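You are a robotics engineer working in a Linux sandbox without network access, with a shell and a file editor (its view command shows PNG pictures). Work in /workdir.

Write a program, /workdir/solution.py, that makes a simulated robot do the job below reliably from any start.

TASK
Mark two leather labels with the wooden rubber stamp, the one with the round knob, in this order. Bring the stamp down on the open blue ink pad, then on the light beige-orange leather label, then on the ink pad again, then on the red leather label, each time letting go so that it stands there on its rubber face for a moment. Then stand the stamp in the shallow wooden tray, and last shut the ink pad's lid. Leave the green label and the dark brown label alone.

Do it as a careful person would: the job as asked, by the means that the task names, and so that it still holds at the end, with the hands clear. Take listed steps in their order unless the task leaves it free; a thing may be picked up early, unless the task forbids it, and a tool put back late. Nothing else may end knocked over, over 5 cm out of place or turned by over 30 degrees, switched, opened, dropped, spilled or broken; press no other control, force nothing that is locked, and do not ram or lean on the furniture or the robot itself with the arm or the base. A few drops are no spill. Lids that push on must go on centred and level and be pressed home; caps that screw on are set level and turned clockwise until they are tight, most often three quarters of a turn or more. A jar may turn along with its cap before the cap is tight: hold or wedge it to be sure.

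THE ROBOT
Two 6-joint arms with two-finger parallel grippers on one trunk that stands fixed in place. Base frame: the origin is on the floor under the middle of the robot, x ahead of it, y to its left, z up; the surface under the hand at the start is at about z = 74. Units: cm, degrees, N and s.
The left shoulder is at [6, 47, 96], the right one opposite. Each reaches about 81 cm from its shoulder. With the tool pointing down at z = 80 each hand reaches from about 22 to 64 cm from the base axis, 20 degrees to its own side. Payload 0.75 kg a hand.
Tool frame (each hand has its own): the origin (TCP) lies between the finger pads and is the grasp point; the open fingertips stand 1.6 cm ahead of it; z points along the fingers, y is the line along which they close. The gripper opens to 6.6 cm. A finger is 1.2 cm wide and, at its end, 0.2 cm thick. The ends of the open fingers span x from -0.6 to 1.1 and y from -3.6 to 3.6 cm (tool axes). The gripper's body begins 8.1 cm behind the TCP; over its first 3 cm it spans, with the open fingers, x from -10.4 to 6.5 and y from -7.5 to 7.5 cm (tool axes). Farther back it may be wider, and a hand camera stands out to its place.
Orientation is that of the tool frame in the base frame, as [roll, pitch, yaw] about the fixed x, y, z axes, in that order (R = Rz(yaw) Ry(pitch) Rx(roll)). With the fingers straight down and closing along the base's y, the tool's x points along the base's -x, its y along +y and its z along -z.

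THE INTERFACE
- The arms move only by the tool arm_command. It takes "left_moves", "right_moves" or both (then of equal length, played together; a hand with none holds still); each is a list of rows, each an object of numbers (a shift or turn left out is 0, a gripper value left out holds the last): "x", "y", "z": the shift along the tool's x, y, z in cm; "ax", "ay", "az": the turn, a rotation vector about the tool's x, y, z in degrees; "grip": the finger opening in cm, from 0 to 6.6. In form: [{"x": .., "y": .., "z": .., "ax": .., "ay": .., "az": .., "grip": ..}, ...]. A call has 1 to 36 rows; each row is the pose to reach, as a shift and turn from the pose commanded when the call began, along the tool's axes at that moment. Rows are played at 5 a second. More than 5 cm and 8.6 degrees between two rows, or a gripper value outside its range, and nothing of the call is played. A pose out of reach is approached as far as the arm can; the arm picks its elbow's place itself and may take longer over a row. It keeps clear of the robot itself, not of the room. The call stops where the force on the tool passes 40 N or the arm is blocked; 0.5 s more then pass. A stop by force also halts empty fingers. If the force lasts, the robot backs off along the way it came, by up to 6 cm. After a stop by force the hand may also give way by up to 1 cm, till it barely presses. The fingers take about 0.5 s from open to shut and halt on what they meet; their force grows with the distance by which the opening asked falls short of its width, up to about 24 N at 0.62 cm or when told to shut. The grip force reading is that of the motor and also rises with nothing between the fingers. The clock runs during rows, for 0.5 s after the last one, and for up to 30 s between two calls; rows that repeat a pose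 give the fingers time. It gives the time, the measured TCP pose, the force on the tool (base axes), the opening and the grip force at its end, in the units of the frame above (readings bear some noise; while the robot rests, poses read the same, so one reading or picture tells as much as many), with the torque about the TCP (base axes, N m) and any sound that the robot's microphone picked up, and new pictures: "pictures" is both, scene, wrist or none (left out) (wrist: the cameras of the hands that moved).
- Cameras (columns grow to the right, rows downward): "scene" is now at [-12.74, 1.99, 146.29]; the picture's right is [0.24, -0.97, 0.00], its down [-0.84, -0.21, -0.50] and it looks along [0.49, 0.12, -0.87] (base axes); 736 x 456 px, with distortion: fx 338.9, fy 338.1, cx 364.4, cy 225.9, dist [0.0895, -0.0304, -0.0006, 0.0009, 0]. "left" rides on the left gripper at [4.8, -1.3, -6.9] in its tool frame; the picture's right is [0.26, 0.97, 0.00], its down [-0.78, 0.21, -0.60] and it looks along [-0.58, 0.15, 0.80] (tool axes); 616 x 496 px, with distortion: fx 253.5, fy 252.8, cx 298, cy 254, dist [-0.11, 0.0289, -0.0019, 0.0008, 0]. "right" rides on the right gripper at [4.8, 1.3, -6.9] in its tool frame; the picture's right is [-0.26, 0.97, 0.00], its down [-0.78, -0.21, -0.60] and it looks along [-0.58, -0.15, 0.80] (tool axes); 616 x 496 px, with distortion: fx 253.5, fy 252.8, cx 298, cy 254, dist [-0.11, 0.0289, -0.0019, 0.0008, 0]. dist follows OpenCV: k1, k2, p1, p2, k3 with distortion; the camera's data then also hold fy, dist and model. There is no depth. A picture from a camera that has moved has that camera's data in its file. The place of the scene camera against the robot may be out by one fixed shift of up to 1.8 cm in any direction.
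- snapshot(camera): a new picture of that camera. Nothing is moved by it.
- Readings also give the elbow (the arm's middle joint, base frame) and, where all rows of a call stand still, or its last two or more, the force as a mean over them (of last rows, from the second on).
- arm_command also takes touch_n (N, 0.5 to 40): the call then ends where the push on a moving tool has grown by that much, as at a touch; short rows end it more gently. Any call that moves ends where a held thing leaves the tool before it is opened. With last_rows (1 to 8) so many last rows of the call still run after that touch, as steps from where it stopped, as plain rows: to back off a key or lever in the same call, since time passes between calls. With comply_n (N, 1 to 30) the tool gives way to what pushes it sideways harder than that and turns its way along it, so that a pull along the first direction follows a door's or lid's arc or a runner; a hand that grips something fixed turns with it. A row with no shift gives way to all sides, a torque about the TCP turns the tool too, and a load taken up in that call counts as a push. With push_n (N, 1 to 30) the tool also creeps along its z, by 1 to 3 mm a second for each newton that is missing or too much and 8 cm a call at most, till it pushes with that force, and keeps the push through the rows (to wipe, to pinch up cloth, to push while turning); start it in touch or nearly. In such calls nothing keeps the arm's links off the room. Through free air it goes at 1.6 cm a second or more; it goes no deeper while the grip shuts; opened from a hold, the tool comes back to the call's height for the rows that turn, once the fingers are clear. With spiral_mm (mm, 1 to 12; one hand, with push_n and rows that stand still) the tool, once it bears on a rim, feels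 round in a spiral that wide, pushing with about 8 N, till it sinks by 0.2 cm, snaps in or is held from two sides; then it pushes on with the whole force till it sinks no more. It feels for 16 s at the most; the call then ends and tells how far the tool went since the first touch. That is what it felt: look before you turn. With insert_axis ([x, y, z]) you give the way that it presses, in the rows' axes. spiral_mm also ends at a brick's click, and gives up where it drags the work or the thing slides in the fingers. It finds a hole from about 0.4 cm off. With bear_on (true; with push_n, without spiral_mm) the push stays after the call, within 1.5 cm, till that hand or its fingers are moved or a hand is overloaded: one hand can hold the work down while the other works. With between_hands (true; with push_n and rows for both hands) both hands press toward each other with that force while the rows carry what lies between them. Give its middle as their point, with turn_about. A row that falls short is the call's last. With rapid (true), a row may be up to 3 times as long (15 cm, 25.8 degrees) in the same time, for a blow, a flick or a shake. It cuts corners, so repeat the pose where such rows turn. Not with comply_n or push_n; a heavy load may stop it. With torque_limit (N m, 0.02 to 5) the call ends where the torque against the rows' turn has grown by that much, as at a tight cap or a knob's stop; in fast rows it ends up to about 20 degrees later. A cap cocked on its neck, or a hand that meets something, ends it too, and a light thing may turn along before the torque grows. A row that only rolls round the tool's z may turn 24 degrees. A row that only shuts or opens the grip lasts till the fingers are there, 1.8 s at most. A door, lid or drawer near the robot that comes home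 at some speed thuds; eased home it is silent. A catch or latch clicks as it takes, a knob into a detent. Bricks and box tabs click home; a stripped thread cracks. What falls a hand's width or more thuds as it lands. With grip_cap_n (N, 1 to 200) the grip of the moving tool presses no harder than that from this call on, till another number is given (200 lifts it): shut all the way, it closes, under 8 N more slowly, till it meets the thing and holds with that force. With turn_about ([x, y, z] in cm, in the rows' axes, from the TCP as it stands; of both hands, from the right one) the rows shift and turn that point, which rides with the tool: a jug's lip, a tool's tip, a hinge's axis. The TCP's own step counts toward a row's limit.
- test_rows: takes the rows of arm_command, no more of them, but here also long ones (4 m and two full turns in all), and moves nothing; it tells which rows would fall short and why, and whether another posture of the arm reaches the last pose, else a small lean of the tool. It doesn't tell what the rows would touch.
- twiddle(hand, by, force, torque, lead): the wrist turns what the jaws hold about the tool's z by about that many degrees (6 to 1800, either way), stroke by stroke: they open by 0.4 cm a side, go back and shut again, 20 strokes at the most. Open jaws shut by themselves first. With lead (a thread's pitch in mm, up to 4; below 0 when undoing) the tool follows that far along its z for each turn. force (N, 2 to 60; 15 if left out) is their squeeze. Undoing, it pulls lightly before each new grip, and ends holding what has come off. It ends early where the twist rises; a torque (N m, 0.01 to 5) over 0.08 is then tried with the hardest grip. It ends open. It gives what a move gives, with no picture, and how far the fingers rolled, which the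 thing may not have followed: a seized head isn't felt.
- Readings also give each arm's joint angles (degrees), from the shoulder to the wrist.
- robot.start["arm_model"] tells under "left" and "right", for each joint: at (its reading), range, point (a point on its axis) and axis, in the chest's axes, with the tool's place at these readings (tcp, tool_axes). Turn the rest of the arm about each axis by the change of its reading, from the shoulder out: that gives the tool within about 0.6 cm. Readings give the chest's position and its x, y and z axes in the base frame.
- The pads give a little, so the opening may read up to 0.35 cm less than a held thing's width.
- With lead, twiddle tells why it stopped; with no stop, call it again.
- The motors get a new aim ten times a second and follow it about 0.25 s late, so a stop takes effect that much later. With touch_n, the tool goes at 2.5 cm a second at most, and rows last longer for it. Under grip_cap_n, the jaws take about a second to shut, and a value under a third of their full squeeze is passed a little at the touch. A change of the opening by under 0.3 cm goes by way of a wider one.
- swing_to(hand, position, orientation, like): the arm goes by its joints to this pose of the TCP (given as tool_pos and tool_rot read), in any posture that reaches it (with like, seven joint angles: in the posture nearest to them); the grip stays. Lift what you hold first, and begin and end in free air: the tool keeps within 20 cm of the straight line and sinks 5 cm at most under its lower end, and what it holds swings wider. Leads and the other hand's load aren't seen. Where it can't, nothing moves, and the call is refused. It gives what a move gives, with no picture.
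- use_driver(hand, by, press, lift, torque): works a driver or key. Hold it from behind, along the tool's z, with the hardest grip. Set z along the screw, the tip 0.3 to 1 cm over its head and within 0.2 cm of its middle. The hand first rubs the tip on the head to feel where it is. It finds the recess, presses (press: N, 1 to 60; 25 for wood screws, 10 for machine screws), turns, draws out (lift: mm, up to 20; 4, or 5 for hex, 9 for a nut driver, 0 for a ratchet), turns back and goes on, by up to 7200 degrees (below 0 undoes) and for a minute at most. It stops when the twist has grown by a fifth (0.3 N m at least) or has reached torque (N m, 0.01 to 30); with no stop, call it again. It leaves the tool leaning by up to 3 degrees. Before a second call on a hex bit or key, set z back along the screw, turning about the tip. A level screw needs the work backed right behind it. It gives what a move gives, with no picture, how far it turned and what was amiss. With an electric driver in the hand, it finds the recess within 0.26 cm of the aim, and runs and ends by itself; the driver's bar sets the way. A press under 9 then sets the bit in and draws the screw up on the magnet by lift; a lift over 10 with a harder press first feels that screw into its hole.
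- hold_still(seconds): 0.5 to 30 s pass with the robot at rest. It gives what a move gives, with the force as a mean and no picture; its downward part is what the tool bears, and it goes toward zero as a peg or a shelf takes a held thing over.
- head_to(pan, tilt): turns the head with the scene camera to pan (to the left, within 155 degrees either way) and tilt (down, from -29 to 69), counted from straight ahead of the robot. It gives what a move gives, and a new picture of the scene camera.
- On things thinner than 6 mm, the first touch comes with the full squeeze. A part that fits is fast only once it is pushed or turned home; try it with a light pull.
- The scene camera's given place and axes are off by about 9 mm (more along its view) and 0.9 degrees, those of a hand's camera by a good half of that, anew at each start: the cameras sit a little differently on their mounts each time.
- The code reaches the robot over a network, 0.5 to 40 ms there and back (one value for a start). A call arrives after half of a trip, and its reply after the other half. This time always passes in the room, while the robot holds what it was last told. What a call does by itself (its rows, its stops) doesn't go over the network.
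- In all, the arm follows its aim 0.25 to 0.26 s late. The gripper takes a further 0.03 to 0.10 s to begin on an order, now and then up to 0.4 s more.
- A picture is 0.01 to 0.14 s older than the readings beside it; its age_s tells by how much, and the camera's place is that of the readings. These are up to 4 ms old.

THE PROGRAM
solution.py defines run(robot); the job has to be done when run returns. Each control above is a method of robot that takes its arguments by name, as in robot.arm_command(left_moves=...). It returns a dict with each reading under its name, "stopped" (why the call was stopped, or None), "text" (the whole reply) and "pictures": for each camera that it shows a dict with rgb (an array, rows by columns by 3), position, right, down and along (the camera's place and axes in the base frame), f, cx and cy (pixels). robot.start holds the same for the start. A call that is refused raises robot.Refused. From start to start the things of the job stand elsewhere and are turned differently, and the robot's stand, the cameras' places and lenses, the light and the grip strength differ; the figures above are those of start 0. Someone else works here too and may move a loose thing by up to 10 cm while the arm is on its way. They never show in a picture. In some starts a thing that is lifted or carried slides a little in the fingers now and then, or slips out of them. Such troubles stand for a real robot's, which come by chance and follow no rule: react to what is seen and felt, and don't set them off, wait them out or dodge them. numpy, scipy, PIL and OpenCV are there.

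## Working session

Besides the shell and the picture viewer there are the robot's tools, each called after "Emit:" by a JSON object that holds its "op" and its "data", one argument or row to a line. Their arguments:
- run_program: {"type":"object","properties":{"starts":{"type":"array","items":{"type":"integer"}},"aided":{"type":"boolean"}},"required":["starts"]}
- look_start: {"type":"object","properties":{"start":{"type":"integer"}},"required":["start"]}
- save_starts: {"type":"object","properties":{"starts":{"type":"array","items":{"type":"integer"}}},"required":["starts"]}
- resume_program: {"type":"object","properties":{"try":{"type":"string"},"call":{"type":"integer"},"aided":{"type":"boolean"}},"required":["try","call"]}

Start 0 reads:
time_s: 0.0
left_tool_pos: [34.93, 22.97, 101.38]
left_tool_rot: [179.6, -0.5, 179.9]
left_force: [1.1, 0.9, 0.4]
left_ft_torque: [0.01, 0.0, -0.01]
left_gripper_width: 6.59
left_gripper_force: 0.1
left_joint angles: [39.7, 4.2, 0.0, 93.7, 0.1, 82.8, 39.6]
left_elbow: [12.2, 41.71, 125.41]
right_tool_pos: [35.0, -4.96, 96.95]
right_tool_rot: [-179.3, -0.4, -179.9]
right_force: [0.8, 0.8, -0.5]
right_ft_torque: [0.0, 0.01, 0.05]
right_gripper_width: 6.59
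right_gripper_force: 0.0
right_joint angles: [55.4, 33.1, 0.0, 58.7, 0.0, 89.0, 55.3]
right_elbow: [18.11, -29.29, 117.83]
chest position: [0.0, 0.01, 96.0]
chest axes: [[1.0, -0.0002, 0.0], [0.0002, 1.0, 0.0], [0.0, 0.0, 1.0]]
head pan, tilt: [14.0, 60.0]
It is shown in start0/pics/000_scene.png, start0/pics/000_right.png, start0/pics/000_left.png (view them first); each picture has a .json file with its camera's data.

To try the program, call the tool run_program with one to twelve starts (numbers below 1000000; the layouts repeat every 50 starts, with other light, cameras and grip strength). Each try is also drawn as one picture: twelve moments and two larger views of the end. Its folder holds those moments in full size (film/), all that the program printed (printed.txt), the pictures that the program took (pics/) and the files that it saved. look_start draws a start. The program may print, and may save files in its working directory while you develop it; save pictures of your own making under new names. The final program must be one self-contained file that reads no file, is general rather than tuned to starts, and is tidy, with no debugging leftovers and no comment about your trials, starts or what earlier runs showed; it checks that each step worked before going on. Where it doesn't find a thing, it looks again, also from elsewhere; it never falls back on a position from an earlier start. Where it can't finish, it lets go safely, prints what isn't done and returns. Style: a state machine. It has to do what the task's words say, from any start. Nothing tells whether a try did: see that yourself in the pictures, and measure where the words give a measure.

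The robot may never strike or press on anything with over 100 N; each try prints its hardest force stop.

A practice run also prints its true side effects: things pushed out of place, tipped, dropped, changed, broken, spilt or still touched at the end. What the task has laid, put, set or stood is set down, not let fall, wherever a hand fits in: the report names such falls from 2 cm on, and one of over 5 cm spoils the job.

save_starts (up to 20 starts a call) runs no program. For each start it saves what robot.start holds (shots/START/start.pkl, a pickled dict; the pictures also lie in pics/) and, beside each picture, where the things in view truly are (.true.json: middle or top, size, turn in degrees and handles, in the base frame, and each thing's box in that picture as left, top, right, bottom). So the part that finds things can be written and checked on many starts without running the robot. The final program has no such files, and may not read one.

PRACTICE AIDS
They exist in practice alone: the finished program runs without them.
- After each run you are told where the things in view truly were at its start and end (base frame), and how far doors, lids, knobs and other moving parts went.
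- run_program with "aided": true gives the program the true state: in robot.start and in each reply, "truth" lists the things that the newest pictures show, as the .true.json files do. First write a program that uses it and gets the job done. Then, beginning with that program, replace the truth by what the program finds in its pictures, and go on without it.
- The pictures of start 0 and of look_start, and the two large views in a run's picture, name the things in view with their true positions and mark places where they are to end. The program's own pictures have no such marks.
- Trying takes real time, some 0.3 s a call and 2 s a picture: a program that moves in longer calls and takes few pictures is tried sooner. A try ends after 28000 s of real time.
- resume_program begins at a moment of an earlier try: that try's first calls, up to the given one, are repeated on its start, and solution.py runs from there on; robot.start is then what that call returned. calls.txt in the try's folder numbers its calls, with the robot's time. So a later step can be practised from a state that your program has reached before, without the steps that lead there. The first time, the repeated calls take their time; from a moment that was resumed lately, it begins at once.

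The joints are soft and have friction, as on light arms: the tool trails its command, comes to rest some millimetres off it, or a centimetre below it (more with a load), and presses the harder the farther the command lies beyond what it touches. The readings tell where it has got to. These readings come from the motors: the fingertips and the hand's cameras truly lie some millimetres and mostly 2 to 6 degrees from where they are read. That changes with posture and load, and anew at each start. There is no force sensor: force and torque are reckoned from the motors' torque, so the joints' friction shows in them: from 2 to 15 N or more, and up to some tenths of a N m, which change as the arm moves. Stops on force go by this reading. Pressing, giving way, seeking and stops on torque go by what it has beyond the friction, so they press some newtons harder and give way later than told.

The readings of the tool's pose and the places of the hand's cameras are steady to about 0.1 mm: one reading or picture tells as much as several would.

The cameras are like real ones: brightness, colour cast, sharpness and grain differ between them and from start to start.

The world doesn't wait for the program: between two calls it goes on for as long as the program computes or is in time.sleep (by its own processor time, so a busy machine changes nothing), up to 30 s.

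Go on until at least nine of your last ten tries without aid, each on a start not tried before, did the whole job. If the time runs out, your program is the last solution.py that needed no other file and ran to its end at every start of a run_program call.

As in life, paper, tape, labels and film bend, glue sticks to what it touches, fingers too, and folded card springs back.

```bash
cd /workdir; ls -laR . | head -50; cat start0/pics/*.json; nproc; free -g; python3 -c "import cv2, scipy, numpy; print(cv2.__version__, scipy.__version__, numpy.__version__)"
```

```text
.:
total 16
drwxr-xr-x  4 agent agent 4096 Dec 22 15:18 .
drwxr-xr-x 22 root  root  4096 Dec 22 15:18 ..
drwxr-xr-x  2 agent agent 4096 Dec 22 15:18 pics
drwxr-xr-x  3 agent agent 4096 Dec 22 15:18 start0

./pics:
total 8
drwxr-xr-x 2 agent agent 4096 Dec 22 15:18 .
drwxr-xr-x 4 agent agent 4096 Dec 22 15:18 ..

./start0:
total 12
drwxr-xr-x 3 agent agent 4096 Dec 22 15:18 .
drwxr-xr-x 4 agent agent 4096 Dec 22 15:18 ..
drwxr-xr-x 2 agent agent 4096 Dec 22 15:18 pics

./start0/pics:
total 1284
drwxr-xr-x 2 agent agent   4096 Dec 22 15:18 .
drwxr-xr-x 3 agent agent   4096 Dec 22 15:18 ..
-rw-r--r-- 1 agent agent    271 Jan  1  1970 000_left.json
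-rw-r--r-- 1 agent agent 461050 Jan  1  1970 000_left.png
-rw-r--r-- 1 agent agent    274 Jan  1  1970 000_right.json
-rw-r--r-- 1 agent agent 377100 Jan  1  1970 000_right.png
-rw-r--r-- 1 agent agent    271 Jan  1  1970 000_scene.json
-rw-r--r-- 1 agent agent 447502 Jan  1  1970 000_scene.png
{"position": [30.29, 21.68, 108.25], "right": [-0.2564, 0.9665, 0.009], "down": [0.7816, 0.202, 0.5903], "along": [0.5687, 0.1584, -0.8071], "f": 253.5, "cx": 298.0, "cy": 254.0, "fy": 252.8, "dist": [-0.11, 0.0289, -0.0019, 0.0008, 0], "model": "radial", "age_s": 0.034}{"position": [30.38, -3.67, 103.97], "right": [0.253, 0.9673, -0.0134], "down": [0.7811, -0.1961, 0.5928], "along": [0.5707, -0.1605, -0.8053], "f": 253.5, "cx": 298.0, "cy": 254.0, "fy": 252.8, "dist": [-0.11, 0.0289, -0.0019, 0.0008, 0], "model": "radial", "age_s": 0.024}{"position": [-12.74, 1.99, 146.29], "right": [0.2417, -0.9704, 0.0], "down": [-0.8404, -0.2093, -0.5], "along": [0.4851, 0.1208, -0.866], "f": 338.9, "cx": 364.4, "cy": 225.9, "fy": 338.1, "dist": [0.0895, -0.0304, -0.0006, 0.0009, 0], "model": "radial", "age_s": 0.031}2
               total        used        free      shared  buff/cache   available
Mem:               3           0           3           0           0           3
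Swap:              0           0           0
4.12.0 1.16.1 2.3.5
```

View /workdir/start0/pics/000_scene.png

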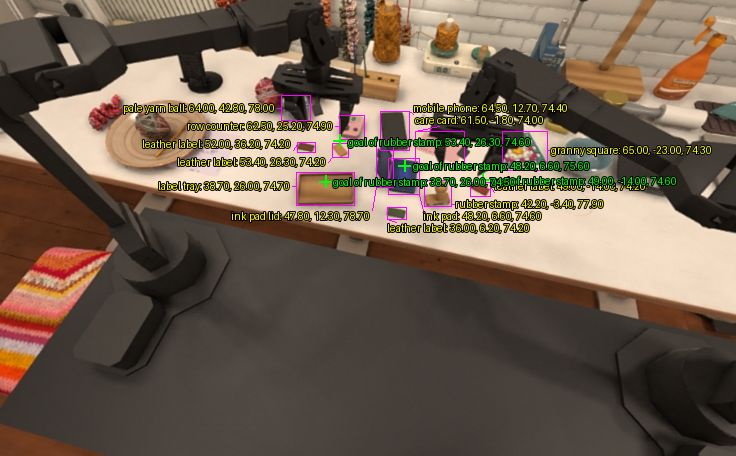

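View /workdir/start0/pics/000_right.png

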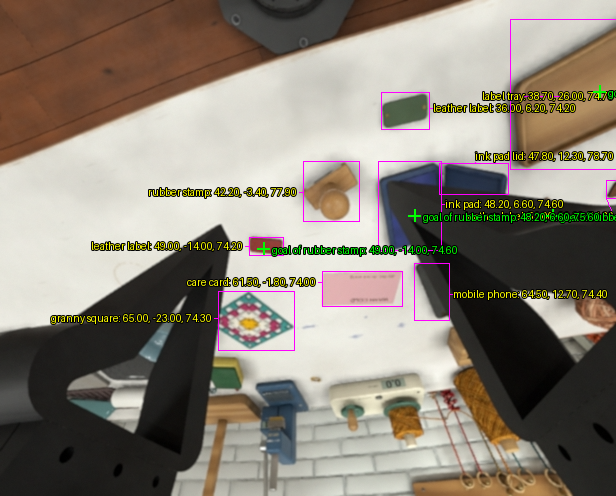

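View /workdir/start0/pics/000_left.png

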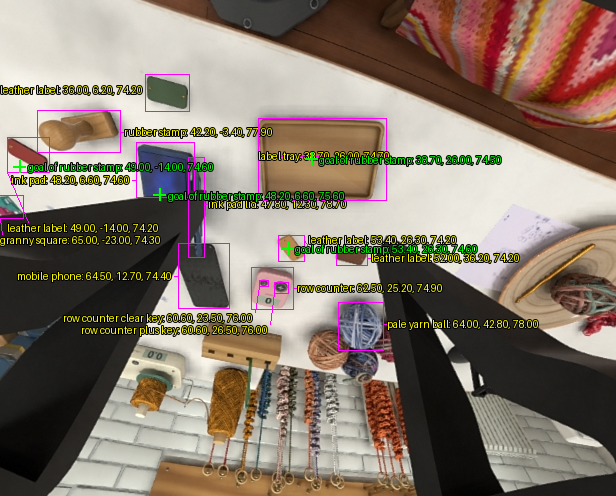

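Emit:
{"op": "save_starts", "data": {
  "starts": [0,1,2,3,4,5,6,7,8,9,10,11,12,13,14,15,16,17,18,19]
}}

```text
shots/0: start.pkl, pics/000_scene.true.json, pics/000_right.true.json, pics/000_left.true.json
shots/1: start.pkl, pics/000_scene.true.json, pics/000_right.true.json, pics/000_left.true.json
shots/2: start.pkl, pics/000_scene.true.json, pics/000_right.true.json, pics/000_left.true.json
shots/3: start.pkl, pics/000_scene.true.json, pics/000_right.true.json, pics/000_left.true.json
shots/4: start.pkl, pics/000_scene.true.json, pics/000_right.true.json, pics/000_left.true.json
shots/5: start.pkl, pics/000_scene.true.json, pics/000_right.true.json, pics/000_left.true.json
shots/6: start.pkl, pics/000_scene.true.json, pics/000_right.true.json, pics/000_left.true.json
shots/7: start.pkl, pics/000_scene.true.json, pics/000_right.true.json, pics/000_left.true.json
shots/8: start.pkl, pics/000_scene.true.json, pics/000_right.true.json, pics/000_left.true.json
shots/9: start.pkl, pics/000_scene.true.json, pics/000_right.true.json, pics/000_left.true.json
shots/10: start.pkl, pics/000_scene.true.json, pics/000_right.true.json, pics/000_left.true.json
shots/11: start.pkl, pics/000_scene.true.json, pics/000_right.true.json, pics/000_left.true.json
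shots/12: start.pkl, pics/000_scene.true.json, pics/000_right.true.json, pics/000_left.true.json
shots/13: start.pkl, pics/000_scene.true.json, pics/000_right.true.json, pics/000_left.true.json
shots/14: start.pkl, pics/000_scene.true.json, pics/000_right.true.json, pics/000_left.true.json
shots/15: start.pkl, pics/000_scene.true.json, pics/000_right.true.json, pics/000_left.true.json
shots/16: start.pkl, pics/000_scene.true.json, pics/000_right.true.json, pics/000_left.true.json
shots/17: start.pkl, pics/000_scene.true.json, pics/000_right.true.json, pics/000_left.true.json
shots/18: start.pkl, pics/000_scene.true.json, pics/000_right.true.json, pics/000_left.true.json
shots/19: start.pkl, pics/000_scene.true.json, pics/000_right.true.json, pics/000_left.true.json
```

```bash
cd /workdir; ls -R shots/0; cat shots/0/pics/000_scene.true.json; echo; python3 -c "
import pickle
d=pickle.load(open('shots/0/start.pkl','rb'))
for k,v in d.items():
    if k=='pictures':
        for c,p in v.items():
            print(c,{a:(b if a!='rgb' else b.shape) for a,b in p.items()})
    else: print(k,repr(v))
"
```

```text
shots/0:
pics
start.pkl

shots/0/pics:
000_left.json
000_left.png
000_left.true.json
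000_right.json
000_right.png
000_right.true.json
000_scene.json
000_scene.png
000_scene.true.json
{"time_s": 0.0, "things": [{"name": "rubber stamp", "centre": [42.2, -3.4, 77.9], "size": [6.2, 3.2, 7.8], "yaw": -69.0, "tilt": 0, "foot_top_z": [74.0, 81.8], "handles": [[42.2, -3.4, 80.1]], "box": [424, 180, 451, 206]}, {"name": "ink pad", "centre": [48.2, 6.6, 74.6], "size": [11.0, 7.2, 1.3], "yaw": 4.0, "tilt": 0, "foot_top_z": [74.0, 75.3], "box": [388, 158, 419, 194]}, {"name": "leather label", "centre": [53.4, 26.3, 74.2], "size": [4.8, 2.6, 0.4], "yaw": -132.0, "tilt": 0, "foot_top_z": [74.0, 74.3], "box": [332, 143, 348, 157]}, {"name": "leather label", "centre": [49.0, -14.0, 74.2], "size": [4.8, 2.6, 0.4], "yaw": -112.0, "tilt": 0, "foot_top_z": [74.0, 74.3], "box": [470, 182, 490, 196]}, {"name": "label tray", "top": [38.7, 26.0, 74.5], "size": [13.6, 8.6], "yaw": 106.0}, {"name": "ink pad lid", "centre": [47.8, 12.3, 78.7], "handles": [[47.7, 14.0, 82.3]], "moves": "turns", "axis": [-1.0, -0.07, 0.0], "pivot": [47.9, 10.3, 75.2], "now": 115.0, "shut_open": [0.0, 115.0], "box": [376, 139, 393, 187]}, {"name": "leather label", "centre": [36.0, 6.2, 74.2], "size": [4.8, 2.6, 0.4], "yaw": -90.0, "tilt": 0, "foot_top_z": [74.0, 74.3], "box": [387, 207, 406, 219]}, {"name": "label tray", "centre": [38.7, 26.0, 74.7], "size": [15.0, 10.0, 1.4], "yaw": 106.0, "tilt": 0, "foot_top_z": [74.0, 75.4], "box": [296, 172, 354, 205]}, {"name": "leather label", "centre": [52.0, 36.2, 74.2], "size": [4.8, 2.6, 0.4], "yaw": -90.0, "tilt": 0, "foot_top_z": [74.0, 74.3], "box": [297, 142, 315, 152]}, {"name": "care card", "centre": [61.5, -1.8, 74.0], "size": [12.7, 7.6, 0.0], "yaw": -103.0, "tilt": 0, "foot_top_z": [74.0, 74.0], "box": [415, 131, 464, 164]}, {"name": "row counter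 clear key", "centre": [60.6, 23.5, 76.0], "handles": [[60.6, 23.5, 76.2]], "moves": "slides", "axis": [0.0, 0.0, -1.0], "now": -0.0, "shut_open": [0.0, 0.2]}, {"name": "row counter plus key", "centre": [60.6, 26.5, 76.0], "handles": [[60.6, 26.5, 76.2]], "moves": "slides", "axis": [0.0, 0.0, -1.0], "now": -0.0, "shut_open": [0.0, 0.2]}, {"name": "row counter", "centre": [62.5, 25.2, 74.9], "size": [6.4, 8.4, 1.9], "yaw": -90.0, "tilt": 0, "foot_top_z": [74.0, 75.9], "box": [339, 115, 364, 139]}, {"name": "mobile phone", "centre": [64.5, 12.7, 74.4], "size": [7.3, 15.2, 0.9], "yaw": -73.0, "tilt": 0, "foot_top_z": [74.0, 74.9], "box": [380, 111, 409, 150]}, {"name": "granny square", "centre": [65.0, -23.0, 74.3], "corners": [[72.9, -26.1, 74.3], [68.0, -15.1, 74.3], [57.1, -20.0, 74.3], [62.0, -30.9, 74.3]], "top_z": 74.3, "own_corners": [[57.1, -20.0, 74.3], [62.0, -30.9, 74.3], [72.9, -26.1, 74.3], [68.0, -15.1, 74.3]], "lies_open": 1.0, "box": [502, 131, 547, 170]}, {"name": "pale yarn ball", "centre": [64.0, 42.8, 78.0], "size": [8.0, 8.0, 8.0], "yaw": -90.0, "tilt": 0, "foot_top_z": [74.0, 82.0], "box": [281, 95, 310, 120]}]}
stopped None
text 'time_s: 0.0\nleft_tool_pos: [34.93, 22.97, 101.38]\nleft_tool_rot: [179.6, -0.5, 179.9]\nleft_force: [1.1, 0.9, 0.4]\nleft_ft_torque: [0.01, 0.0, -0.01]\nleft_gripper_width: 6.59\nleft_gripper_force: 0.1\nleft_joint angles: [39.7, 4.2, 0.0, 93.7, 0.1, 82.8, 39.6]\nleft_elbow: [12.2, 41.71, 125.41]\nright_tool_pos: [35.0, -4.96, 96.95]\nright_tool_rot: [-179.3, -0.4, -179.9]\nright_force: [0.8, 0.8, -0.5]\nright_ft_torque: [0.0, 0.01, 0.05]\nright_gripper_width: 6.59\nright_gripper_force: 0.0\nright_joint angles: [55.4, 33.1, 0.0, 58.7, 0.0, 89.0, 55.3]\nright_elbow: [18.11, -29.29, 117.83]\nchest position: [0.0, 0.01, 96.0]\nchest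 axes: [[1.0, -0.0002, 0.0], [0.0002, 1.0, 0.0], [0.0, 0.0, 1.0]]\nhead pan, tilt: [14.0, 60.0]'
time_s 0.0
left_tool_pos [34.93, 22.97, 101.38]
left_tool_rot [179.6, -0.5, 179.9]
left_force [1.1, 0.9, 0.4]
left_ft_torque [0.01, 0.0, -0.01]
left_gripper_width 6.59
left_gripper_force 0.1
left_joint angles [39.7, 4.2, 0.0, 93.7, 0.1, 82.8, 39.6]
left_elbow [12.2, 41.71, 125.41]
right_tool_pos [35.0, -4.96, 96.95]
right_tool_rot [-179.3, -0.4, -179.9]
right_force [0.8, 0.8, -0.5]
right_ft_torque [0.0, 0.01, 0.05]
right_gripper_width 6.59
right_gripper_force 0.0
right_joint angles [55.4, 33.1, 0.0, 58.7, 0.0, 89.0, 55.3]
right_elbow [18.11, -29.29, 117.83]
chest position [0.0, 0.01, 96.0]
chest axes [[1.0, -0.0002, 0.0], [0.0002, 1.0, 0.0], [0.0, 0.0, 1.0]]
head pan, tilt [14.0, 60.0]
scene {'position': array([-12.74,   1.99, 146.29]), 'right': array([ 0.2417, -0.9704,  0.    ]), 'down': array([-0.8404, -0.2093, -0.5   ]), 'along': array([ 0.4851,  0.1208, -0.866 ]), 'f': 338.9, 'cx': 364.4, 'cy': 225.9, 'fy': 338.1, 'dist': array([ 0.0895, -0.0304, -0.0006,  0.0009,  0.    ]), 'model': 'radial', 'age_s': 0.031, 'rgb': (456, 736, 3)}
right {'position': array([ 30.38,  -3.67, 103.97]), 'right': array([ 0.253 ,  0.9673, -0.0134]), 'down': array([ 0.7811, -0.1961,  0.5928]), 'along': array([ 0.5707, -0.1605, -0.8053]), 'f': 253.5, 'cx': 298.0, 'cy': 254.0, 'fy': 252.8, 'dist': array([-0.11  ,  0.0289, -0.0019,  0.0008,  0.    ]), 'model': 'radial', 'age_s': 0.024, 'rgb': (496, 616, 3)}
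left {'position': array([ 30.29,  21.68, 108.25]), 'right': array([-0.2564,  0.9665,  0.009 ]), 'down': array([0.7816, 0.202 , 0.5903]), 'along': array([ 0.5687,  0.1584, -0.8071]), 'f': 253.5, 'cx': 298.0, 'cy': 254.0, 'fy': 252.8, 'dist': array([-0.11  ,  0.0289, -0.0019,  0.0008,  0.    ]), 'model': 'radial', 'age_s': 0.034, 'rgb': (496, 616, 3)}
arm_model {'left': {'at': [39.68, 4.19, 0.0, 93.74, 0.07, 82.77, 39.56], 'range': [[-175.0, 175.0], [-104.0, 70.0], [0.0, 0.0], [2.0, 178.0], [-175.0, 175.0], [-105.0, 126.0], [-175.0, 175.0]], 'point': [[6.0, 47.0, -4.8], [6.0, 47.0, 0.0], [6.0, 47.0, 0.0], [12.26, 41.81, 29.49], [27.5, 29.16, 26.73], [35.13, 22.84, 25.35], [35.02, 22.91, 14.88]], 'axis': [[0.0, 0.0, -1.0], [0.6385, 0.7696, 0.0], [0.0, 0.0, 0.0], [0.6385, 0.7696, 0.0], [-0.7623, 0.6324, 0.1378], [0.6383, 0.7698, -0.0012], [0.01, -0.0067, 0.9999]], 'slides': [False, False, False, False, False, False, False], 'tcp': [34.93, 22.97, 5.38], 'tool_axes': [[-1.0, 0.0011, 0.0092], [0.0012, 1.0, 0.0067], [-0.0092, 0.0067, -0.9999]]}, 'right': {'at': [55.4, 33.09, 0.0, 58.74, 0.01, 88.99, 55.27], 'range': [[-175.0, 175.0], [-104.0, 70.0], [0.0, 0.0], [2.0, 178.0], [-175.0, 175.0], [-105.0, 126.0], [-175.0, 175.0]], 'point': [[6.0, -47.0, -4.81], [6.0, -47.0, 0.0], [6.0, -47.0, 0.0], [18.13, -29.41, 21.88], [29.48, -12.95, 21.24], [35.16, -4.73, 20.92], [35.07, -4.85, 10.45]], 'axis': [[0.0, 0.0, 1.0], [-0.8232, 0.5678, 0.0], [0.0, 0.0, 0.0], [-0.8232, 0.5678, 0.0], [0.5675, 0.8227, -0.032], [-0.8232, 0.5678, 0.0001], [-0.0082, -0.0117, -0.9999]], 'slides': [False, False, False, False, False, False, False], 'tcp': [35.0, -4.96, 0.95], 'tool_axes': [[-1.0, -0.0015, 0.0075], [-0.0016, 0.9999, -0.0117], [-0.0074, -0.0117, -0.9999]]}}
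```

```bash
cd /workdir; cat > tools_summary.py <<'E'
import json,pickle,sys,glob,os
for s in sorted(int(x) for x in os.listdir('shots')):
    th={}
    L=[]
    for c in ['scene','left','right']:
        for t in json.load(open(f'shots/{s}/pics/000_{c}.true.json'))['things']:
            k=(t['name'],tuple(t.get('centre',t.get('top'))))
            if k not in th: th[k]=t
    d=pickle.load(open(f'shots/{s}/start.pkl','rb'))
    print('==',s,d['left_tool_pos'],d['right_tool_pos'],d['head pan, tilt'],d['chest position'],d['pictures']['scene']['position'], d['pictures']['scene']['f'], d['pictures']['left']['f'],d['pictures']['left']['rgb'].shape)
    o=[]
    for k,t in th.items():
        if t['name'] in('rubber stamp','ink pad','leather label','label tray') and 'centre' in t:
            print('  ',t['name'],t['centre'],t['size'],t['yaw'],t['foot_top_z'],t.get('handles',''))
        elif t['name']=='ink pad lid': print('   lid',t['centre'],t['handles'],t['axis'],t['pivot'],t['now'])
        elif 'centre' in t: o.append((t['name'],t['centre'][:2]))
    print('   ',o)
E
python3 tools_summary.py
```

```text
== 0 [34.93, 22.97, 101.38] [35.0, -4.96, 96.95] [14.0, 60.0] [0.0, 0.01, 96.0] [-12.74   1.99 146.29] 338.9 253.5 (496, 616, 3)
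   rubber stamp [42.2, -3.4, 77.9] [6.2, 3.2, 7.8] -69.0 [74.0, 81.8] [[42.2, -3.4, 80.1]]
   ink pad [48.2, 6.6, 74.6] [11.0, 7.2, 1.3] 4.0 [74.0, 75.3] 
   leather label [53.4, 26.3, 74.2] [4.8, 2.6, 0.4] -132.0 [74.0, 74.3] 
   leather label [49.0, -14.0, 74.2] [4.8, 2.6, 0.4] -112.0 [74.0, 74.3] 
   lid [47.8, 12.3, 78.7] [[47.7, 14.0, 82.3]] [-1.0, -0.07, 0.0] [47.9, 10.3, 75.2] 115.0
   leather label [36.0, 6.2, 74.2] [4.8, 2.6, 0.4] -90.0 [74.0, 74.3] 
   label tray [38.7, 26.0, 74.7] [15.0, 10.0, 1.4] 106.0 [74.0, 75.4] 
   leather label [52.0, 36.2, 74.2] [4.8, 2.6, 0.4] -90.0 [74.0, 74.3] 
    [('care card', [61.5, -1.8]), ('row counter clear key', [60.6, 23.5]), ('row counter plus key', [60.6, 26.5]), ('row counter', [62.5, 25.2]), ('mobile phone', [64.5, 12.7]), ('granny square', [65.0, -23.0]), ('pale yarn ball', [64.0, 42.8])]
== 1 [37.83, 17.86, 95.68] [31.6, -16.08, 105.53] [-11.1, 68.8] [-0.01, 0.0, 96.0] [-14.12  -1.29 145.15] 337.7 253.5 (496, 616, 3)
   rubber stamp [26.7, -18.3, 77.9] [6.2, 3.2, 7.8] 19.0 [74.0, 81.8] [[26.7, -18.3, 80.1]]
   ink pad [35.3, -0.8, 74.6] [11.0, 7.2, 1.3] 40.0 [74.0, 75.3] 
   leather label [42.2, 12.1, 74.2] [4.8, 2.6, 0.4] -93.0 [74.0, 74.3] 
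   leather label [33.8, -15.9, 74.2] [4.8, 2.6, 0.4] -75.0 [74.0, 74.3] 
   lid [31.6, 3.6, 78.7] [[30.5, 4.9, 82.3]] [-0.77, -0.64, 0.0] [32.9, 2.1, 75.2] 115.0
   label tray [29.6, 18.7, 74.7] [15.0, 10.0, 1.4] 16.0 [74.0, 75.4] 
   leather label [40.6, 28.0, 74.2] [4.8, 2.6, 0.4] -90.0 [74.0, 74.3] 
   leather label [24.6, -2.0, 74.2] [4.8, 2.6, 0.4] -90.0 [74.0, 74.3] 
    [('row counter plus key', [49.2, 18.3]), ('row counter clear key', [49.2, 15.3]), ('row counter', [51.1, 17.0]), ('mobile phone', [53.1, 4.5]), ('crochet hook', [68.1, 17.0]), ('crochet hook', [68.6, 20.5]), ('pale yarn ball', [59.0, 37.8])]
== 2 [35.85, 21.45, 103.91] [34.14, -9.12, 97.54] [-15.7, 60.9] [0.01, -0.0, 95.99] [-12.94  -2.18 146.17] 269.2 253.5 (496, 616, 3)
   rubber stamp [23.9, -19.7, 77.9] [6.2, 3.2, 7.8] -91.0 [74.0, 81.8] [[23.9, -19.7, 80.1]]
   ink pad [30.7, 3.0, 74.6] [11.0, 7.2, 1.3] -86.0 [74.0, 75.3] 
   leather label [35.1, 12.8, 74.2] [4.8, 2.6, 0.4] 5.0 [74.0, 74.3] 
   leather label [41.2, -16.9, 74.2] [4.8, 2.6, 0.4] 17.0 [74.0, 74.3] 
   lid [36.4, 3.4, 78.7] [[38.1, 3.5, 82.3]] [-0.06, 1.0, 0.0] [34.4, 3.2, 75.2] 115.0
   leather label [22.5, 3.0, 74.2] [4.8, 2.6, 0.4] -90.0 [74.0, 74.3] 
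   label tray [27.4, 30.0, 74.7] [15.0, 10.0, 1.4] 89.0 [74.0, 75.4] 
   leather label [38.5, 33.0, 74.2] [4.8, 2.6, 0.4] -90.0 [74.0, 74.3] 
    [('care card', [48.0, -5.0]), ('row counter clear key', [47.1, 20.3]), ('row counter plus key', [47.1, 23.3]), ('row counter', [49.0, 22.0]), ('granny square', [55.0, -23.0]), ('mobile phone', [51.0, 9.5]), ('crochet hook', [66.0, 22.0])]
== 3 [37.5, 28.33, 103.73] [35.34, 0.1, 95.57] [33.1, 43.9] [-0.0, -0.0, 96.01] [-11.96   5.71 148.93] 308.7 253.5 (496, 616, 3)
   rubber stamp [42.9, -6.5, 77.9] [6.2, 3.2, 7.8] -30.0 [74.0, 81.8] [[42.9, -6.5, 80.1]]
   ink pad [44.2, 13.9, 74.6] [11.0, 7.2, 1.3] 80.0 [74.0, 75.3] 
   leather label [54.0, 34.7, 74.2] [4.8, 2.6, 0.4] -58.0 [74.0, 74.3] 
   leather label [54.0, 8.1, 74.2] [4.8, 2.6, 0.4] -73.0 [74.0, 74.3] 
   lid [38.6, 14.9, 78.7] [[36.9, 15.2, 82.3]] [-0.18, -0.98, 0.0] [40.5, 14.6, 75.2] 115.0
   leather label [36.0, 13.0, 74.2] [4.8, 2.6, 0.4] -90.0 [74.0, 74.3] 
   label tray [35.8, 30.4, 74.7] [15.0, 10.0, 1.4] 40.0 [74.0, 75.4] 
   leather label [52.0, 43.0, 74.2] [4.8, 2.6, 0.4] -90.0 [74.0, 74.3] 
    [('care card', [61.5, 5.0]), ('row counter clear key', [60.6, 30.3]), ('row counter plus key', [60.6, 33.3]), ('row counter', [62.5, 32.0]), ('granny square', [65.0, -18.0]), ('mobile phone', [64.5, 19.5]), ('pale yarn ball', [64.0, 47.8])]
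== 4 [38.37, 16.62, 95.62] [34.09, -9.64, 101.09] [13.7, 48.7] [0.0, -0.0, 96.0] [-11.13   2.33 148.09] 326.8 253.5 (496, 616, 3)
   rubber stamp [29.9, -17.0, 77.9] [6.2, 3.2, 7.8] -20.0 [74.0, 81.8] [[29.9, -17.0, 80.1]]
   ink pad [32.4, 0.5, 74.6] [11.0, 7.2, 1.3] -77.0 [74.0, 75.3] 
   leather label [43.0, 19.0, 74.2] [4.8, 2.6, 0.4] -90.0 [74.0, 74.3] 
   leather label [44.9, -14.8, 74.2] [4.8, 2.6, 0.4] 75.0 [74.0, 74.3] 
   lid [38.0, 1.7, 78.7] [[39.6, 2.1, 82.3]] [-0.22, 0.98, 0.0] [36.1, 1.3, 75.2] 115.0
   label tray [32.7, 19.0, 74.7] [15.0, 10.0, 1.4] -42.0 [74.0, 75.4] 
   leather label [42.0, 33.0, 74.2] [4.8, 2.6, 0.4] -90.0 [74.0, 74.3] 
   leather label [26.0, 3.0, 74.2] [4.8, 2.6, 0.4] -90.0 [74.0, 74.3] 
    [('row counter clear key', [50.6, 20.3]), ('row counter plus key', [50.6, 23.3]), ('row counter', [52.5, 22.0]), ('mobile phone', [54.5, 9.5]), ('care card', [51.5, -5.0]), ('crochet hook', [69.5, 22.0]), ('crochet hook', [70.0, 25.5])]
== 5 [39.81, 21.83, 95.78] [33.44, -11.63, 103.55] [24.2, 60.2] [-0.01, 0.0, 96.0] [-13.24   3.35 146.26] 278.4 253.5 (496, 616, 3)
   rubber stamp [25.7, -8.5, 77.9] [6.2, 3.2, 7.8] -172.0 [74.0, 81.8] [[25.7, -8.5, 80.1]]
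   ink pad [33.0, -0.1, 74.6] [11.0, 7.2, 1.3] -162.0 [74.0, 75.3] 
   leather label [40.5, 21.0, 74.2] [4.8, 2.6, 0.4] 79.0 [74.0, 74.3] 
   leather label [39.0, -24.6, 74.2] [4.8, 2.6, 0.4] -137.0 [74.0, 74.3] 
   lid [34.8, -5.5, 78.7] [[35.3, -7.2, 82.3]] [0.95, 0.31, 0.0] [34.2, -3.7, 75.2] 115.0
   leather label [40.4, 28.0, 74.2] [4.8, 2.6, 0.4] -90.0 [74.0, 74.3] 
   label tray [29.7, 23.2, 74.7] [15.0, 10.0, 1.4] 5.0 [74.0, 75.4] 
   leather label [24.4, -2.0, 74.2] [4.8, 2.6, 0.4] -90.0 [74.0, 74.3] 
    [('row counter plus key', [49.0, 18.3]), ('row counter clear key', [49.0, 15.3]), ('row counter', [50.9, 17.0]), ('pale yarn ball', [59.0, 37.8]), ('mobile phone', [52.9, 4.5]), ('crochet hook', [67.9, 17.0]), ('crochet hook', [68.4, 20.5])]
== 6 [46.03, 29.82, 99.53] [34.34, -8.57, 101.54] [8.3, 55.3] [0.0, 0.02, 96.0] [-11.87   1.29 146.98] 374.3 253.5 (496, 616, 3)
   rubber stamp [35.8, -4.0, 77.9] [6.2, 3.2, 7.8] -143.0 [74.0, 81.8] [[35.8, -4.0, 80.1]]
   ink pad [49.1, 7.9, 74.6] [11.0, 7.2, 1.3] -120.0 [74.0, 75.3] 
   leather label [50.3, 27.2, 74.2] [4.8, 2.6, 0.4] 137.0 [74.0, 74.3] 
   leather label [62.2, -11.8, 74.2] [4.8, 2.6, 0.4] 75.0 [74.0, 74.3] 
   lid [54.0, 5.0, 78.7] [[55.5, 4.2, 82.3]] [0.5, 0.87, 0.0] [52.3, 6.0, 75.2] 115.0
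   label tray [39.5, 27.8, 74.7] [15.0, 10.0, 1.4] 104.0 [74.0, 75.4] 
   leather label [52.0, 38.6, 74.2] [4.8, 2.6, 0.4] -90.0 [74.0, 74.3] 
   leather label [36.0, 8.6, 74.2] [4.8, 2.6, 0.4] -90.0 [74.0, 74.3] 
    [('row counter plus key', [60.6, 28.9]), ('row counter clear key', [60.6, 25.9]), ('row counter', [62.5, 27.6]), ('pale yarn ball', [64.0, 42.8]), ('mobile phone', [64.5, 15.1]), ('pale yarn ball', [73.4, 40.0]), ('mottled yarn ball', [66.3, 51.6])]
== 7 [35.68, 35.39, 98.24] [34.96, -5.54, 98.54] [2.1, 50.5] [0.01, -0.01, 96.0] [-11.1    0.36 147.77] 296.2 253.5 (496, 616, 3)
   rubber stamp [44.8, -9.8, 77.9] [6.2, 3.2, 7.8] 170.0 [74.0, 81.8] [[44.8, -9.8, 80.1]]
   ink pad [38.2, 14.9, 74.6] [11.0, 7.2, 1.3] -99.0 [74.0, 75.3] 
   leather label [43.0, 25.9, 74.2] [4.8, 2.6, 0.4] -90.0 [74.0, 74.3] 
   leather label [33.9, -5.8, 74.2] [4.8, 2.6, 0.4] -157.0 [74.0, 74.3] 
   lid [43.8, 14.1, 78.7] [[45.5, 13.8, 82.3]] [0.15, 0.99, 0.0] [41.9, 14.3, 75.2] 115.0
   label tray [32.9, 28.6, 74.7] [15.0, 10.0, 1.4] 8.0 [74.0, 75.4] 
   leather label [42.0, 39.9, 74.2] [4.8, 2.6, 0.4] -90.0 [74.0, 74.3] 
   leather label [26.0, 9.9, 74.2] [4.8, 2.6, 0.4] -90.0 [74.0, 74.3] 
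    [('row counter plus key', [50.6, 30.2]), ('row counter clear key', [50.6, 27.2]), ('pale yarn ball', [54.0, 42.8]), ('row counter', [52.5, 28.9]), ('care card', [51.5, 1.9]), ('mottled yarn ball', [56.3, 51.6]), ('pale yarn ball', [63.4, 40.0])]
== 8 [40.3, 28.73, 96.66] [45.85, -70.59, 92.63] [-5.4, 63.9] [0.02, 0.02, 95.98] [-13.17  -0.71 145.76] 281.3 253.5 (496, 616, 3)
   rubber stamp [42.8, -14.2, 77.9] [6.2, 3.2, 7.8] 120.0 [74.0, 81.8] [[42.8, -14.2, 80.1]]
   ink pad [39.8, 10.1, 74.6] [11.0, 7.2, 1.3] 130.0 [74.0, 75.3] 
   leather label [47.0, 26.1, 74.2] [4.8, 2.6, 0.4] 100.0 [74.0, 74.3] 
   leather label [49.7, -8.1, 74.2] [4.8, 2.6, 0.4] -87.0 [74.0, 74.3] 
   lid [35.4, 6.4, 78.7] [[34.1, 5.3, 82.3]] [0.64, -0.77, 0.0] [36.9, 7.7, 75.2] 115.0
   label tray [28.8, 28.4, 74.7] [15.0, 10.0, 1.4] 12.0 [74.0, 75.4] 
   leather label [47.0, 39.0, 74.2] [4.8, 2.6, 0.4] -90.0 [74.0, 74.3] 
   leather label [31.0, 9.0, 74.2] [4.8, 2.6, 0.4] -90.0 [74.0, 74.3] 
    [('yarn scale tare button', [53.8, -61.4]), ('row counter plus key', [55.6, 29.3]), ('row counter clear key', [55.6, 26.3]), ('row counter', [57.5, 28.0]), ('yarn scale', [63.0, -57.0]), ('pale yarn ball', [59.0, 42.8]), ('felt pressing mat', [64.0, -89.5])]
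== 9 [31.75, 15.8, 104.18] [33.77, -10.53, 101.88] [20.9, 53.0] [-0.0, -0.01, 96.0] [-12.04   3.3  147.36] 330.9 253.5 (496, 616, 3)
   rubber stamp [46.7, -15.4, 77.9] [6.2, 3.2, 7.8] -26.0 [74.0, 81.8] [[46.7, -15.4, 80.1]]
   ink pad [46.4, 4.4, 74.6] [11.0, 7.2, 1.3] -108.0 [74.0, 75.3] 
   leather label [44.6, 22.9, 74.2] [4.8, 2.6, 0.4] -142.0 [74.0, 74.3] 
   leather label [44.1, -21.3, 74.2] [4.8, 2.6, 0.4] -9.0 [74.0, 74.3] 
   lid [51.8, 2.6, 78.7] [[53.5, 2.1, 82.3]] [0.31, 0.95, 0.0] [50.0, 3.2, 75.2] 115.0
   label tray [34.0, 14.8, 74.7] [15.0, 10.0, 1.4] 92.0 [74.0, 75.4] 
   leather label [36.0, 1.9, 74.2] [4.8, 2.6, 0.4] -90.0 [74.0, 74.3] 
   leather label [52.0, 31.9, 74.2] [4.8, 2.6, 0.4] -90.0 [74.0, 74.3] 
    [('care card', [61.5, -6.1]), ('row counter clear key', [60.6, 19.2]), ('row counter plus key', [60.6, 22.2]), ('row counter', [62.5, 20.9]), ('mobile phone', [64.5, 8.4])]
== 10 [41.22, 36.7, 103.56] [28.97, -1.69, 105.74] [24.6, 51.8] [0.02, 0.0, 96.0] [-12.12   3.93 147.55] 373.2 253.5 (496, 616, 3)
   rubber stamp [30.6, -10.5, 77.9] [6.2, 3.2, 7.8] 154.0 [74.0, 81.8] [[30.6, -10.5, 80.1]]
   ink pad [31.8, 9.3, 74.6] [11.0, 7.2, 1.3] 118.0 [74.0, 75.3] 
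   leather label [35.8, 26.6, 74.2] [4.8, 2.6, 0.4] 14.0 [74.0, 74.3] 
   leather label [25.0, -1.3, 74.2] [4.8, 2.6, 0.4] 32.0 [74.0, 74.3] 
   lid [26.8, 6.6, 78.7] [[25.2, 5.8, 82.3]] [0.47, -0.88, 0.0] [28.5, 7.5, 75.2] 115.0
   leather label [34.8, 38.0, 74.2] [4.8, 2.6, 0.4] -90.0 [74.0, 74.3] 
   label tray [27.1, 34.4, 74.7] [15.0, 10.0, 1.4] -88.0 [74.0, 75.4] 
   leather label [18.8, 8.0, 74.2] [4.8, 2.6, 0.4] -90.0 [74.0, 74.3] 
    [('row counter plus key', [43.4, 28.3]), ('row counter clear key', [43.4, 25.3]), ('row counter', [45.3, 27.0]), ('pale yarn ball', [54.0, 47.8]), ('crochet hook', [62.8, 30.5]), ('crochet hook', [62.3, 27.0]), ('pale yarn ball', [63.4, 45.0])]
== 11 [34.48, 23.62, 103.46] [35.04, -4.48, 96.64] [-3.7, 65.8] [-0.01, 0.02, 95.99] [-13.48  -0.47 145.51] 343.1 253.5 (496, 616, 3)
   rubber stamp [26.4, -9.0, 77.9] [6.2, 3.2, 7.8] 110.0 [74.0, 81.8] [[26.4, -9.0, 80.1]]
   ink pad [32.5, 5.0, 74.6] [11.0, 7.2, 1.3] -159.0 [74.0, 75.3] 
   leather label [40.9, 30.0, 74.2] [4.8, 2.6, 0.4] 71.0 [74.0, 74.3] 
   leather label [38.8, -12.2, 74.2] [4.8, 2.6, 0.4] -88.0 [74.0, 74.3] 
   lid [34.6, -0.3, 78.7] [[35.2, -1.9, 82.3]] [0.93, 0.36, 0.0] [33.9, 1.5, 75.2] 115.0
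   leather label [23.3, 8.0, 74.2] [4.8, 2.6, 0.4] -90.0 [74.0, 74.3] 
   label tray [27.8, 23.6, 74.7] [15.0, 10.0, 1.4] 0.0 [74.0, 75.4] 
   leather label [39.3, 38.0, 74.2] [4.8, 2.6, 0.4] -90.0 [74.0, 74.3] 
    [('care card', [48.8, 0.0]), ('row counter clear key', [47.9, 25.3]), ('row counter plus key', [47.9, 28.3]), ('row counter', [49.8, 27.0]), ('granny square', [55.0, -18.0]), ('mobile phone', [51.8, 14.5]), ('crochet hook', [66.8, 27.0])]
== 12 [35.91, 35.54, 99.76] [35.17, -4.0, 101.84] [7.9, 54.8] [0.0, -0.01, 96.01] [-11.78   1.25 147.07] 304.0 253.5 (496, 616, 3)
   rubber stamp [29.5, -7.3, 77.9] [6.2, 3.2, 7.8] -167.0 [74.0, 81.8] [[29.5, -7.3, 80.1]]
   ink pad [35.4, 11.6, 74.6] [11.0, 7.2, 1.3] 115.0 [74.0, 75.3] 
   leather label [44.9, 33.6, 74.2] [4.8, 2.6, 0.4] -80.0 [74.0, 74.3] 
   leather label [54.3, -5.5, 74.2] [4.8, 2.6, 0.4] 27.0 [74.0, 74.3] 
   lid [30.3, 9.1, 78.7] [[28.7, 8.4, 82.3]] [0.43, -0.9, 0.0] [32.0, 10.0, 75.2] 115.0
   label tray [32.5, 31.2, 74.7] [15.0, 10.0, 1.4] -67.0 [74.0, 75.4] 
   leather label [42.0, 43.1, 74.2] [4.8, 2.6, 0.4] -90.0 [74.0, 74.3] 
   leather label [26.0, 13.1, 74.2] [4.8, 2.6, 0.4] -90.0 [74.0, 74.3] 
    [('row counter plus key', [50.6, 33.4]), ('row counter clear key', [50.6, 30.4]), ('row counter', [52.5, 32.1]), ('pale yarn ball', [54.0, 47.8]), ('care card', [51.5, 5.1]), ('mobile phone', [54.5, 19.6]), ('pale yarn ball', [63.4, 45.0])]
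== 13 [37.57, 30.91, 105.57] [34.36, -8.44, 102.01] [-1.7, 46.7] [-0.0, 0.01, 96.0] [-10.6   -0.29 148.43] 299.1 253.5 (496, 616, 3)
   rubber stamp [28.4, -5.9, 77.9] [6.2, 3.2, 7.8] 19.0 [74.0, 81.8] [[28.4, -5.9, 80.1]]
   ink pad [36.0, 6.3, 74.6] [11.0, 7.2, 1.3] -5.0 [74.0, 75.3] 
   leather label [45.3, 25.3, 74.2] [4.8, 2.6, 0.4] 117.0 [74.0, 74.3] 
   leather label [43.7, -9.2, 74.2] [4.8, 2.6, 0.4] 113.0 [74.0, 74.3] 
   lid [36.5, 12.0, 78.7] [[36.7, 13.7, 82.3]] [-1.0, 0.09, 0.0] [36.3, 10.0, 75.2] 115.0
   leather label [26.6, 3.0, 74.2] [4.8, 2.6, 0.4] -90.0 [74.0, 74.3] 
   leather label [42.6, 33.0, 74.2] [4.8, 2.6, 0.4] -90.0 [74.0, 74.3] 
   label tray [33.8, 23.5, 74.7] [15.0, 10.0, 1.4] 2.0 [74.0, 75.4] 
    [('care card', [52.1, -5.0]), ('row counter plus key', [51.2, 23.3]), ('row counter clear key', [51.2, 20.3]), ('row counter', [53.1, 22.0]), ('pale yarn ball', [59.0, 42.8]), ('mobile phone', [55.1, 9.5]), ('granny square', [60.0, -23.0])]
== 14 [44.42, 28.54, 101.02] [46.64, -69.34, 90.53] [13.3, 45.5] [0.0, -0.01, 95.99] [-10.72   2.36 148.65] 348.3 253.5 (496, 616, 3)
   rubber stamp [43.7, -4.1, 77.9] [6.2, 3.2, 7.8] 4.0 [74.0, 81.8] [[43.7, -4.1, 80.1]]
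   ink pad [41.4, 9.4, 74.6] [11.0, 7.2, 1.3] -180.0 [74.0, 75.3] 
   leather label [46.2, 27.8, 74.2] [4.8, 2.6, 0.4] -138.0 [74.0, 74.3] 
   leather label [53.9, -4.8, 74.2] [4.8, 2.6, 0.4] -168.0 [74.0, 74.3] 
   lid [41.4, 3.7, 78.7] [[41.5, 2.0, 82.3]] [1.0, 0.01, 0.0] [41.4, 5.7, 75.2] 115.0
   label tray [29.7, 32.3, 74.7] [15.0, 10.0, 1.4] 139.0 [74.0, 75.4] 
   leather label [47.0, 44.3, 74.2] [4.8, 2.6, 0.4] -90.0 [74.0, 74.3] 
    [('yarn scale tare button', [53.8, -56.4]), ('row counter clear key', [55.6, 31.6]), ('row counter plus key', [55.6, 34.6]), ('yarn scale', [63.0, -52.0]), ('felt pressing mat', [64.0, -84.5]), ('row counter', [57.5, 33.3]), ('mobile phone', [59.5, 20.8]), ('cotton lining', [64.5, -90.4])]
== 15 [32.76, 13.49, 103.41] [33.67, -10.99, 102.78] [17.5, 48.3] [-0.01, 0.0, 96.01] [-11.26   2.98 148.14] 363.7 253.5 (496, 616, 3)
   rubber stamp [34.5, -21.4, 77.9] [6.2, 3.2, 7.8] -103.0 [74.0, 81.8] [[34.5, -21.4, 80.1]]
   ink pad [39.5, 5.3, 74.6] [11.0, 7.2, 1.3] -8.0 [74.0, 75.3] 
   leather label [48.3, 23.3, 74.2] [4.8, 2.6, 0.4] -161.0 [74.0, 74.3] 
   leather label [42.3, -21.2, 74.2] [4.8, 2.6, 0.4] -75.0 [74.0, 74.3] 
   lid [40.3, 10.9, 78.7] [[40.5, 12.7, 82.3]] [-0.99, 0.13, 0.0] [40.0, 9.0, 75.2] 115.0
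   label tray [33.0, 19.8, 74.7] [15.0, 10.0, 1.4] 112.0 [74.0, 75.4] 
   leather label [31.0, 5.0, 74.2] [4.8, 2.6, 0.4] -90.0 [74.0, 74.3] 
   leather label [47.0, 35.0, 74.2] [4.8, 2.6, 0.4] -90.0 [74.0, 74.3] 
    [('row counter clear key', [55.6, 22.3]), ('care card', [56.5, -3.0]), ('row counter plus key', [55.6, 25.3]), ('row counter', [57.5, 24.0]), ('mobile phone', [59.5, 11.5]), ('granny square', [60.0, -28.0]), ('pale yarn ball', [59.0, 37.8])]
== 16 [35.64, 32.54, 96.68] [28.96, -2.11, 104.54] [-4.2, 48.0] [0.0, 0.0, 96.02] [-10.78  -0.72 148.21] 268.8 253.5 (496, 616, 3)
   rubber stamp [40.9, 3.9, 77.9] [6.2, 3.2, 7.8] -56.0 [74.0, 81.8] [[40.9, 3.9, 80.1]]
   ink pad [37.8, 16.2, 74.6] [11.0, 7.2, 1.3] -174.0 [74.0, 75.3] 
   leather label [38.0, 23.0, 74.2] [4.8, 2.6, 0.4] 136.0 [74.0, 74.3] 
   leather label [43.1, -18.4, 74.2] [4.8, 2.6, 0.4] -146.0 [74.0, 74.3] 
   lid [38.4, 10.5, 78.7] [[38.6, 8.8, 82.3]] [0.99, 0.11, 0.0] [38.2, 12.5, 75.2] 115.0
   label tray [30.3, 34.8, 74.7] [15.0, 10.0, 1.4] 172.0 [74.0, 75.4] 
   leather label [40.9, 38.0, 74.2] [4.8, 2.6, 0.4] -90.0 [74.0, 74.3] 
   leather label [24.9, 8.0, 74.2] [4.8, 2.6, 0.4] -90.0 [74.0, 74.3] 
    [('row counter plus key', [49.5, 28.3]), ('row counter clear key', [49.5, 25.3]), ('row counter', [51.4, 27.0]), ('mobile phone', [53.4, 14.5]), ('pale yarn ball', [59.0, 47.8]), ('crochet hook', [68.4, 27.0]), ('crochet hook', [68.9, 30.5])]
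== 17 [39.15, 14.71, 97.07] [32.69, -13.45, 101.87] [3.0, 56.8] [-0.0, -0.0, 96.01] [-12.01   0.45 146.76] 361.9 253.5 (496, 616, 3)
   rubber stamp [32.7, -22.9, 77.9] [6.2, 3.2, 7.8] 107.0 [74.0, 81.8] [[32.7, -22.9, 80.1]]
   ink pad [37.9, 1.3, 74.6] [11.0, 7.2, 1.3] 94.0 [74.0, 75.3] 
   leather label [55.5, 29.2, 74.2] [4.8, 2.6, 0.4] 140.0 [74.0, 74.3] 
   leather label [48.2, -14.1, 74.2] [4.8, 2.6, 0.4] 175.0 [74.0, 74.3] 
   lid [32.2, 0.9, 78.7] [[30.5, 0.8, 82.3]] [0.06, -1.0, 0.0] [34.2, 1.1, 75.2] 115.0
   label tray [37.7, 19.0, 74.7] [15.0, 10.0, 1.4] -98.0 [74.0, 75.4] 
   leather label [30.3, 3.0, 74.2] [4.8, 2.6, 0.4] -90.0 [74.0, 74.3] 
   leather label [46.3, 33.0, 74.2] [4.8, 2.6, 0.4] -90.0 [74.0, 74.3] 
    [('row counter clear key', [54.9, 20.3]), ('row counter plus key', [54.9, 23.3]), ('row counter', [56.8, 22.0]), ('mobile phone', [58.8, 9.5]), ('care card', [55.8, -5.0]), ('crochet hook', [73.8, 22.0]), ('crochet hook', [74.3, 25.5])]
== 18 [36.81, 19.84, 102.17] [33.62, -11.04, 100.78] [-14.0, 48.1] [0.0, 0.0, 96.03] [-11.06  -2.41 148.18] 268.8 253.5 (496, 616, 3)
   rubber stamp [44.9, -9.5, 77.9] [6.2, 3.2, 7.8] 56.0 [74.0, 81.8] [[44.9, -9.5, 80.1]]
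   ink pad [38.7, 6.8, 74.6] [11.0, 7.2, 1.3] 124.0 [74.0, 75.3] 
   leather label [43.3, 26.7, 74.2] [4.8, 2.6, 0.4] 110.0 [74.0, 74.3] 
   leather label [36.6, -22.0, 74.2] [4.8, 2.6, 0.4] -21.0 [74.0, 74.3] 
   lid [34.0, 3.6, 78.7] [[32.6, 2.6, 82.3]] [0.57, -0.82, 0.0] [35.6, 4.7, 75.2] 115.0
   label tray [34.8, 25.2, 74.7] [15.0, 10.0, 1.4] -94.0 [74.0, 75.4] 
   leather label [29.0, 3.0, 74.2] [4.8, 2.6, 0.4] -90.0 [74.0, 74.3] 
   leather label [45.0, 33.0, 74.2] [4.8, 2.6, 0.4] -90.0 [74.0, 74.3] 
    [('row counter clear key', [53.6, 20.3]), ('row counter plus key', [53.6, 23.3]), ('row counter', [55.5, 22.0]), ('care card', [54.5, -5.0]), ('mobile phone', [57.5, 9.5]), ('crochet hook', [72.5, 22.0]), ('crochet hook', [73.0, 25.5])]
== 19 [44.92, 27.45, 98.19] [28.55, -4.75, 94.76] [12.6, 64.2] [-0.01, -0.01, 95.99] [-13.37   1.64 145.72] 336.9 253.5 (496, 616, 3)
   rubber stamp [27.4, -0.2, 77.9] [6.2, 3.2, 7.8] -43.0 [74.0, 81.8] [[27.4, -0.2, 80.1]]
   ink pad [41.9, 5.1, 74.6] [11.0, 7.2, 1.3] -100.0 [74.0, 75.3] 
   leather label [48.1, 25.5, 74.2] [4.8, 2.6, 0.4] 123.0 [74.0, 74.3] 
   leather label [39.3, -12.6, 74.2] [4.8, 2.6, 0.4] -63.0 [74.0, 74.3] 
   lid [47.5, 4.1, 78.7] [[49.2, 3.9, 82.3]] [0.17, 0.99, 0.0] [45.6, 4.5, 75.2] 115.0
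   leather label [31.0, 6.2, 74.2] [4.8, 2.6, 0.4] -90.0 [74.0, 74.3] 
   leather label [47.0, 36.2, 74.2] [4.8, 2.6, 0.4] -90.0 [74.0, 74.3] 
   label tray [30.6, 21.6, 74.7] [15.0, 10.0, 1.4] -109.0 [74.0, 75.4] 
    [('row counter plus key', [55.6, 26.5]), ('row counter clear key', [55.6, 23.5]), ('row counter', [57.5, 25.2]), ('pale yarn ball', [59.0, 42.8]), ('mobile phone', [59.5, 12.7]), ('crochet hook', [74.5, 25.2]), ('pale yarn ball', [68.4, 40.0])]
```

Emit:
{"op": "save_starts", "data": {
  "starts": [20,21,22,23,24,25,26,27,28,29,30,31,32,33,34,35,36,37]
}}

```text
shots/20: start.pkl, pics/000_scene.true.json, pics/000_right.true.json, pics/000_left.true.json
shots/21: start.pkl, pics/000_scene.true.json, pics/000_right.true.json, pics/000_left.true.json
shots/22: start.pkl, pics/000_scene.true.json, pics/000_right.true.json, pics/000_left.true.json
shots/23: start.pkl, pics/000_scene.true.json, pics/000_right.true.json, pics/000_left.true.json
shots/24: start.pkl, pics/000_scene.true.json, pics/000_right.true.json, pics/000_left.true.json
shots/25: start.pkl, pics/000_scene.true.json, pics/000_right.true.json, pics/000_left.true.json
shots/26: start.pkl, pics/000_scene.true.json, pics/000_right.true.json, pics/000_left.true.json
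shots/27: start.pkl, pics/000_scene.true.json, pics/000_right.true.json, pics/000_left.true.json
shots/28: start.pkl, pics/000_scene.true.json, pics/000_right.true.json, pics/000_left.true.json
shots/29: start.pkl, pics/000_scene.true.json, pics/000_right.true.json, pics/000_left.true.json
shots/30: start.pkl, pics/000_scene.true.json, pics/000_right.true.json, pics/000_left.true.json
shots/31: start.pkl, pics/000_scene.true.json, pics/000_right.true.json, pics/000_left.true.json
shots/32: start.pkl, pics/000_scene.true.json, pics/000_right.true.json, pics/000_left.true.json
shots/33: start.pkl, pics/000_scene.true.json, pics/000_right.true.json, pics/000_left.true.json
shots/34: start.pkl, pics/000_scene.true.json, pics/000_right.true.json, pics/000_left.true.json
shots/35: start.pkl, pics/000_scene.true.json, pics/000_right.true.json, pics/000_left.true.json
shots/36: start.pkl, pics/000_scene.true.json, pics/000_right.true.json, pics/000_left.true.json
shots/37: start.pkl, pics/000_scene.true.json, pics/000_right.true.json, pics/000_left.true.json
```

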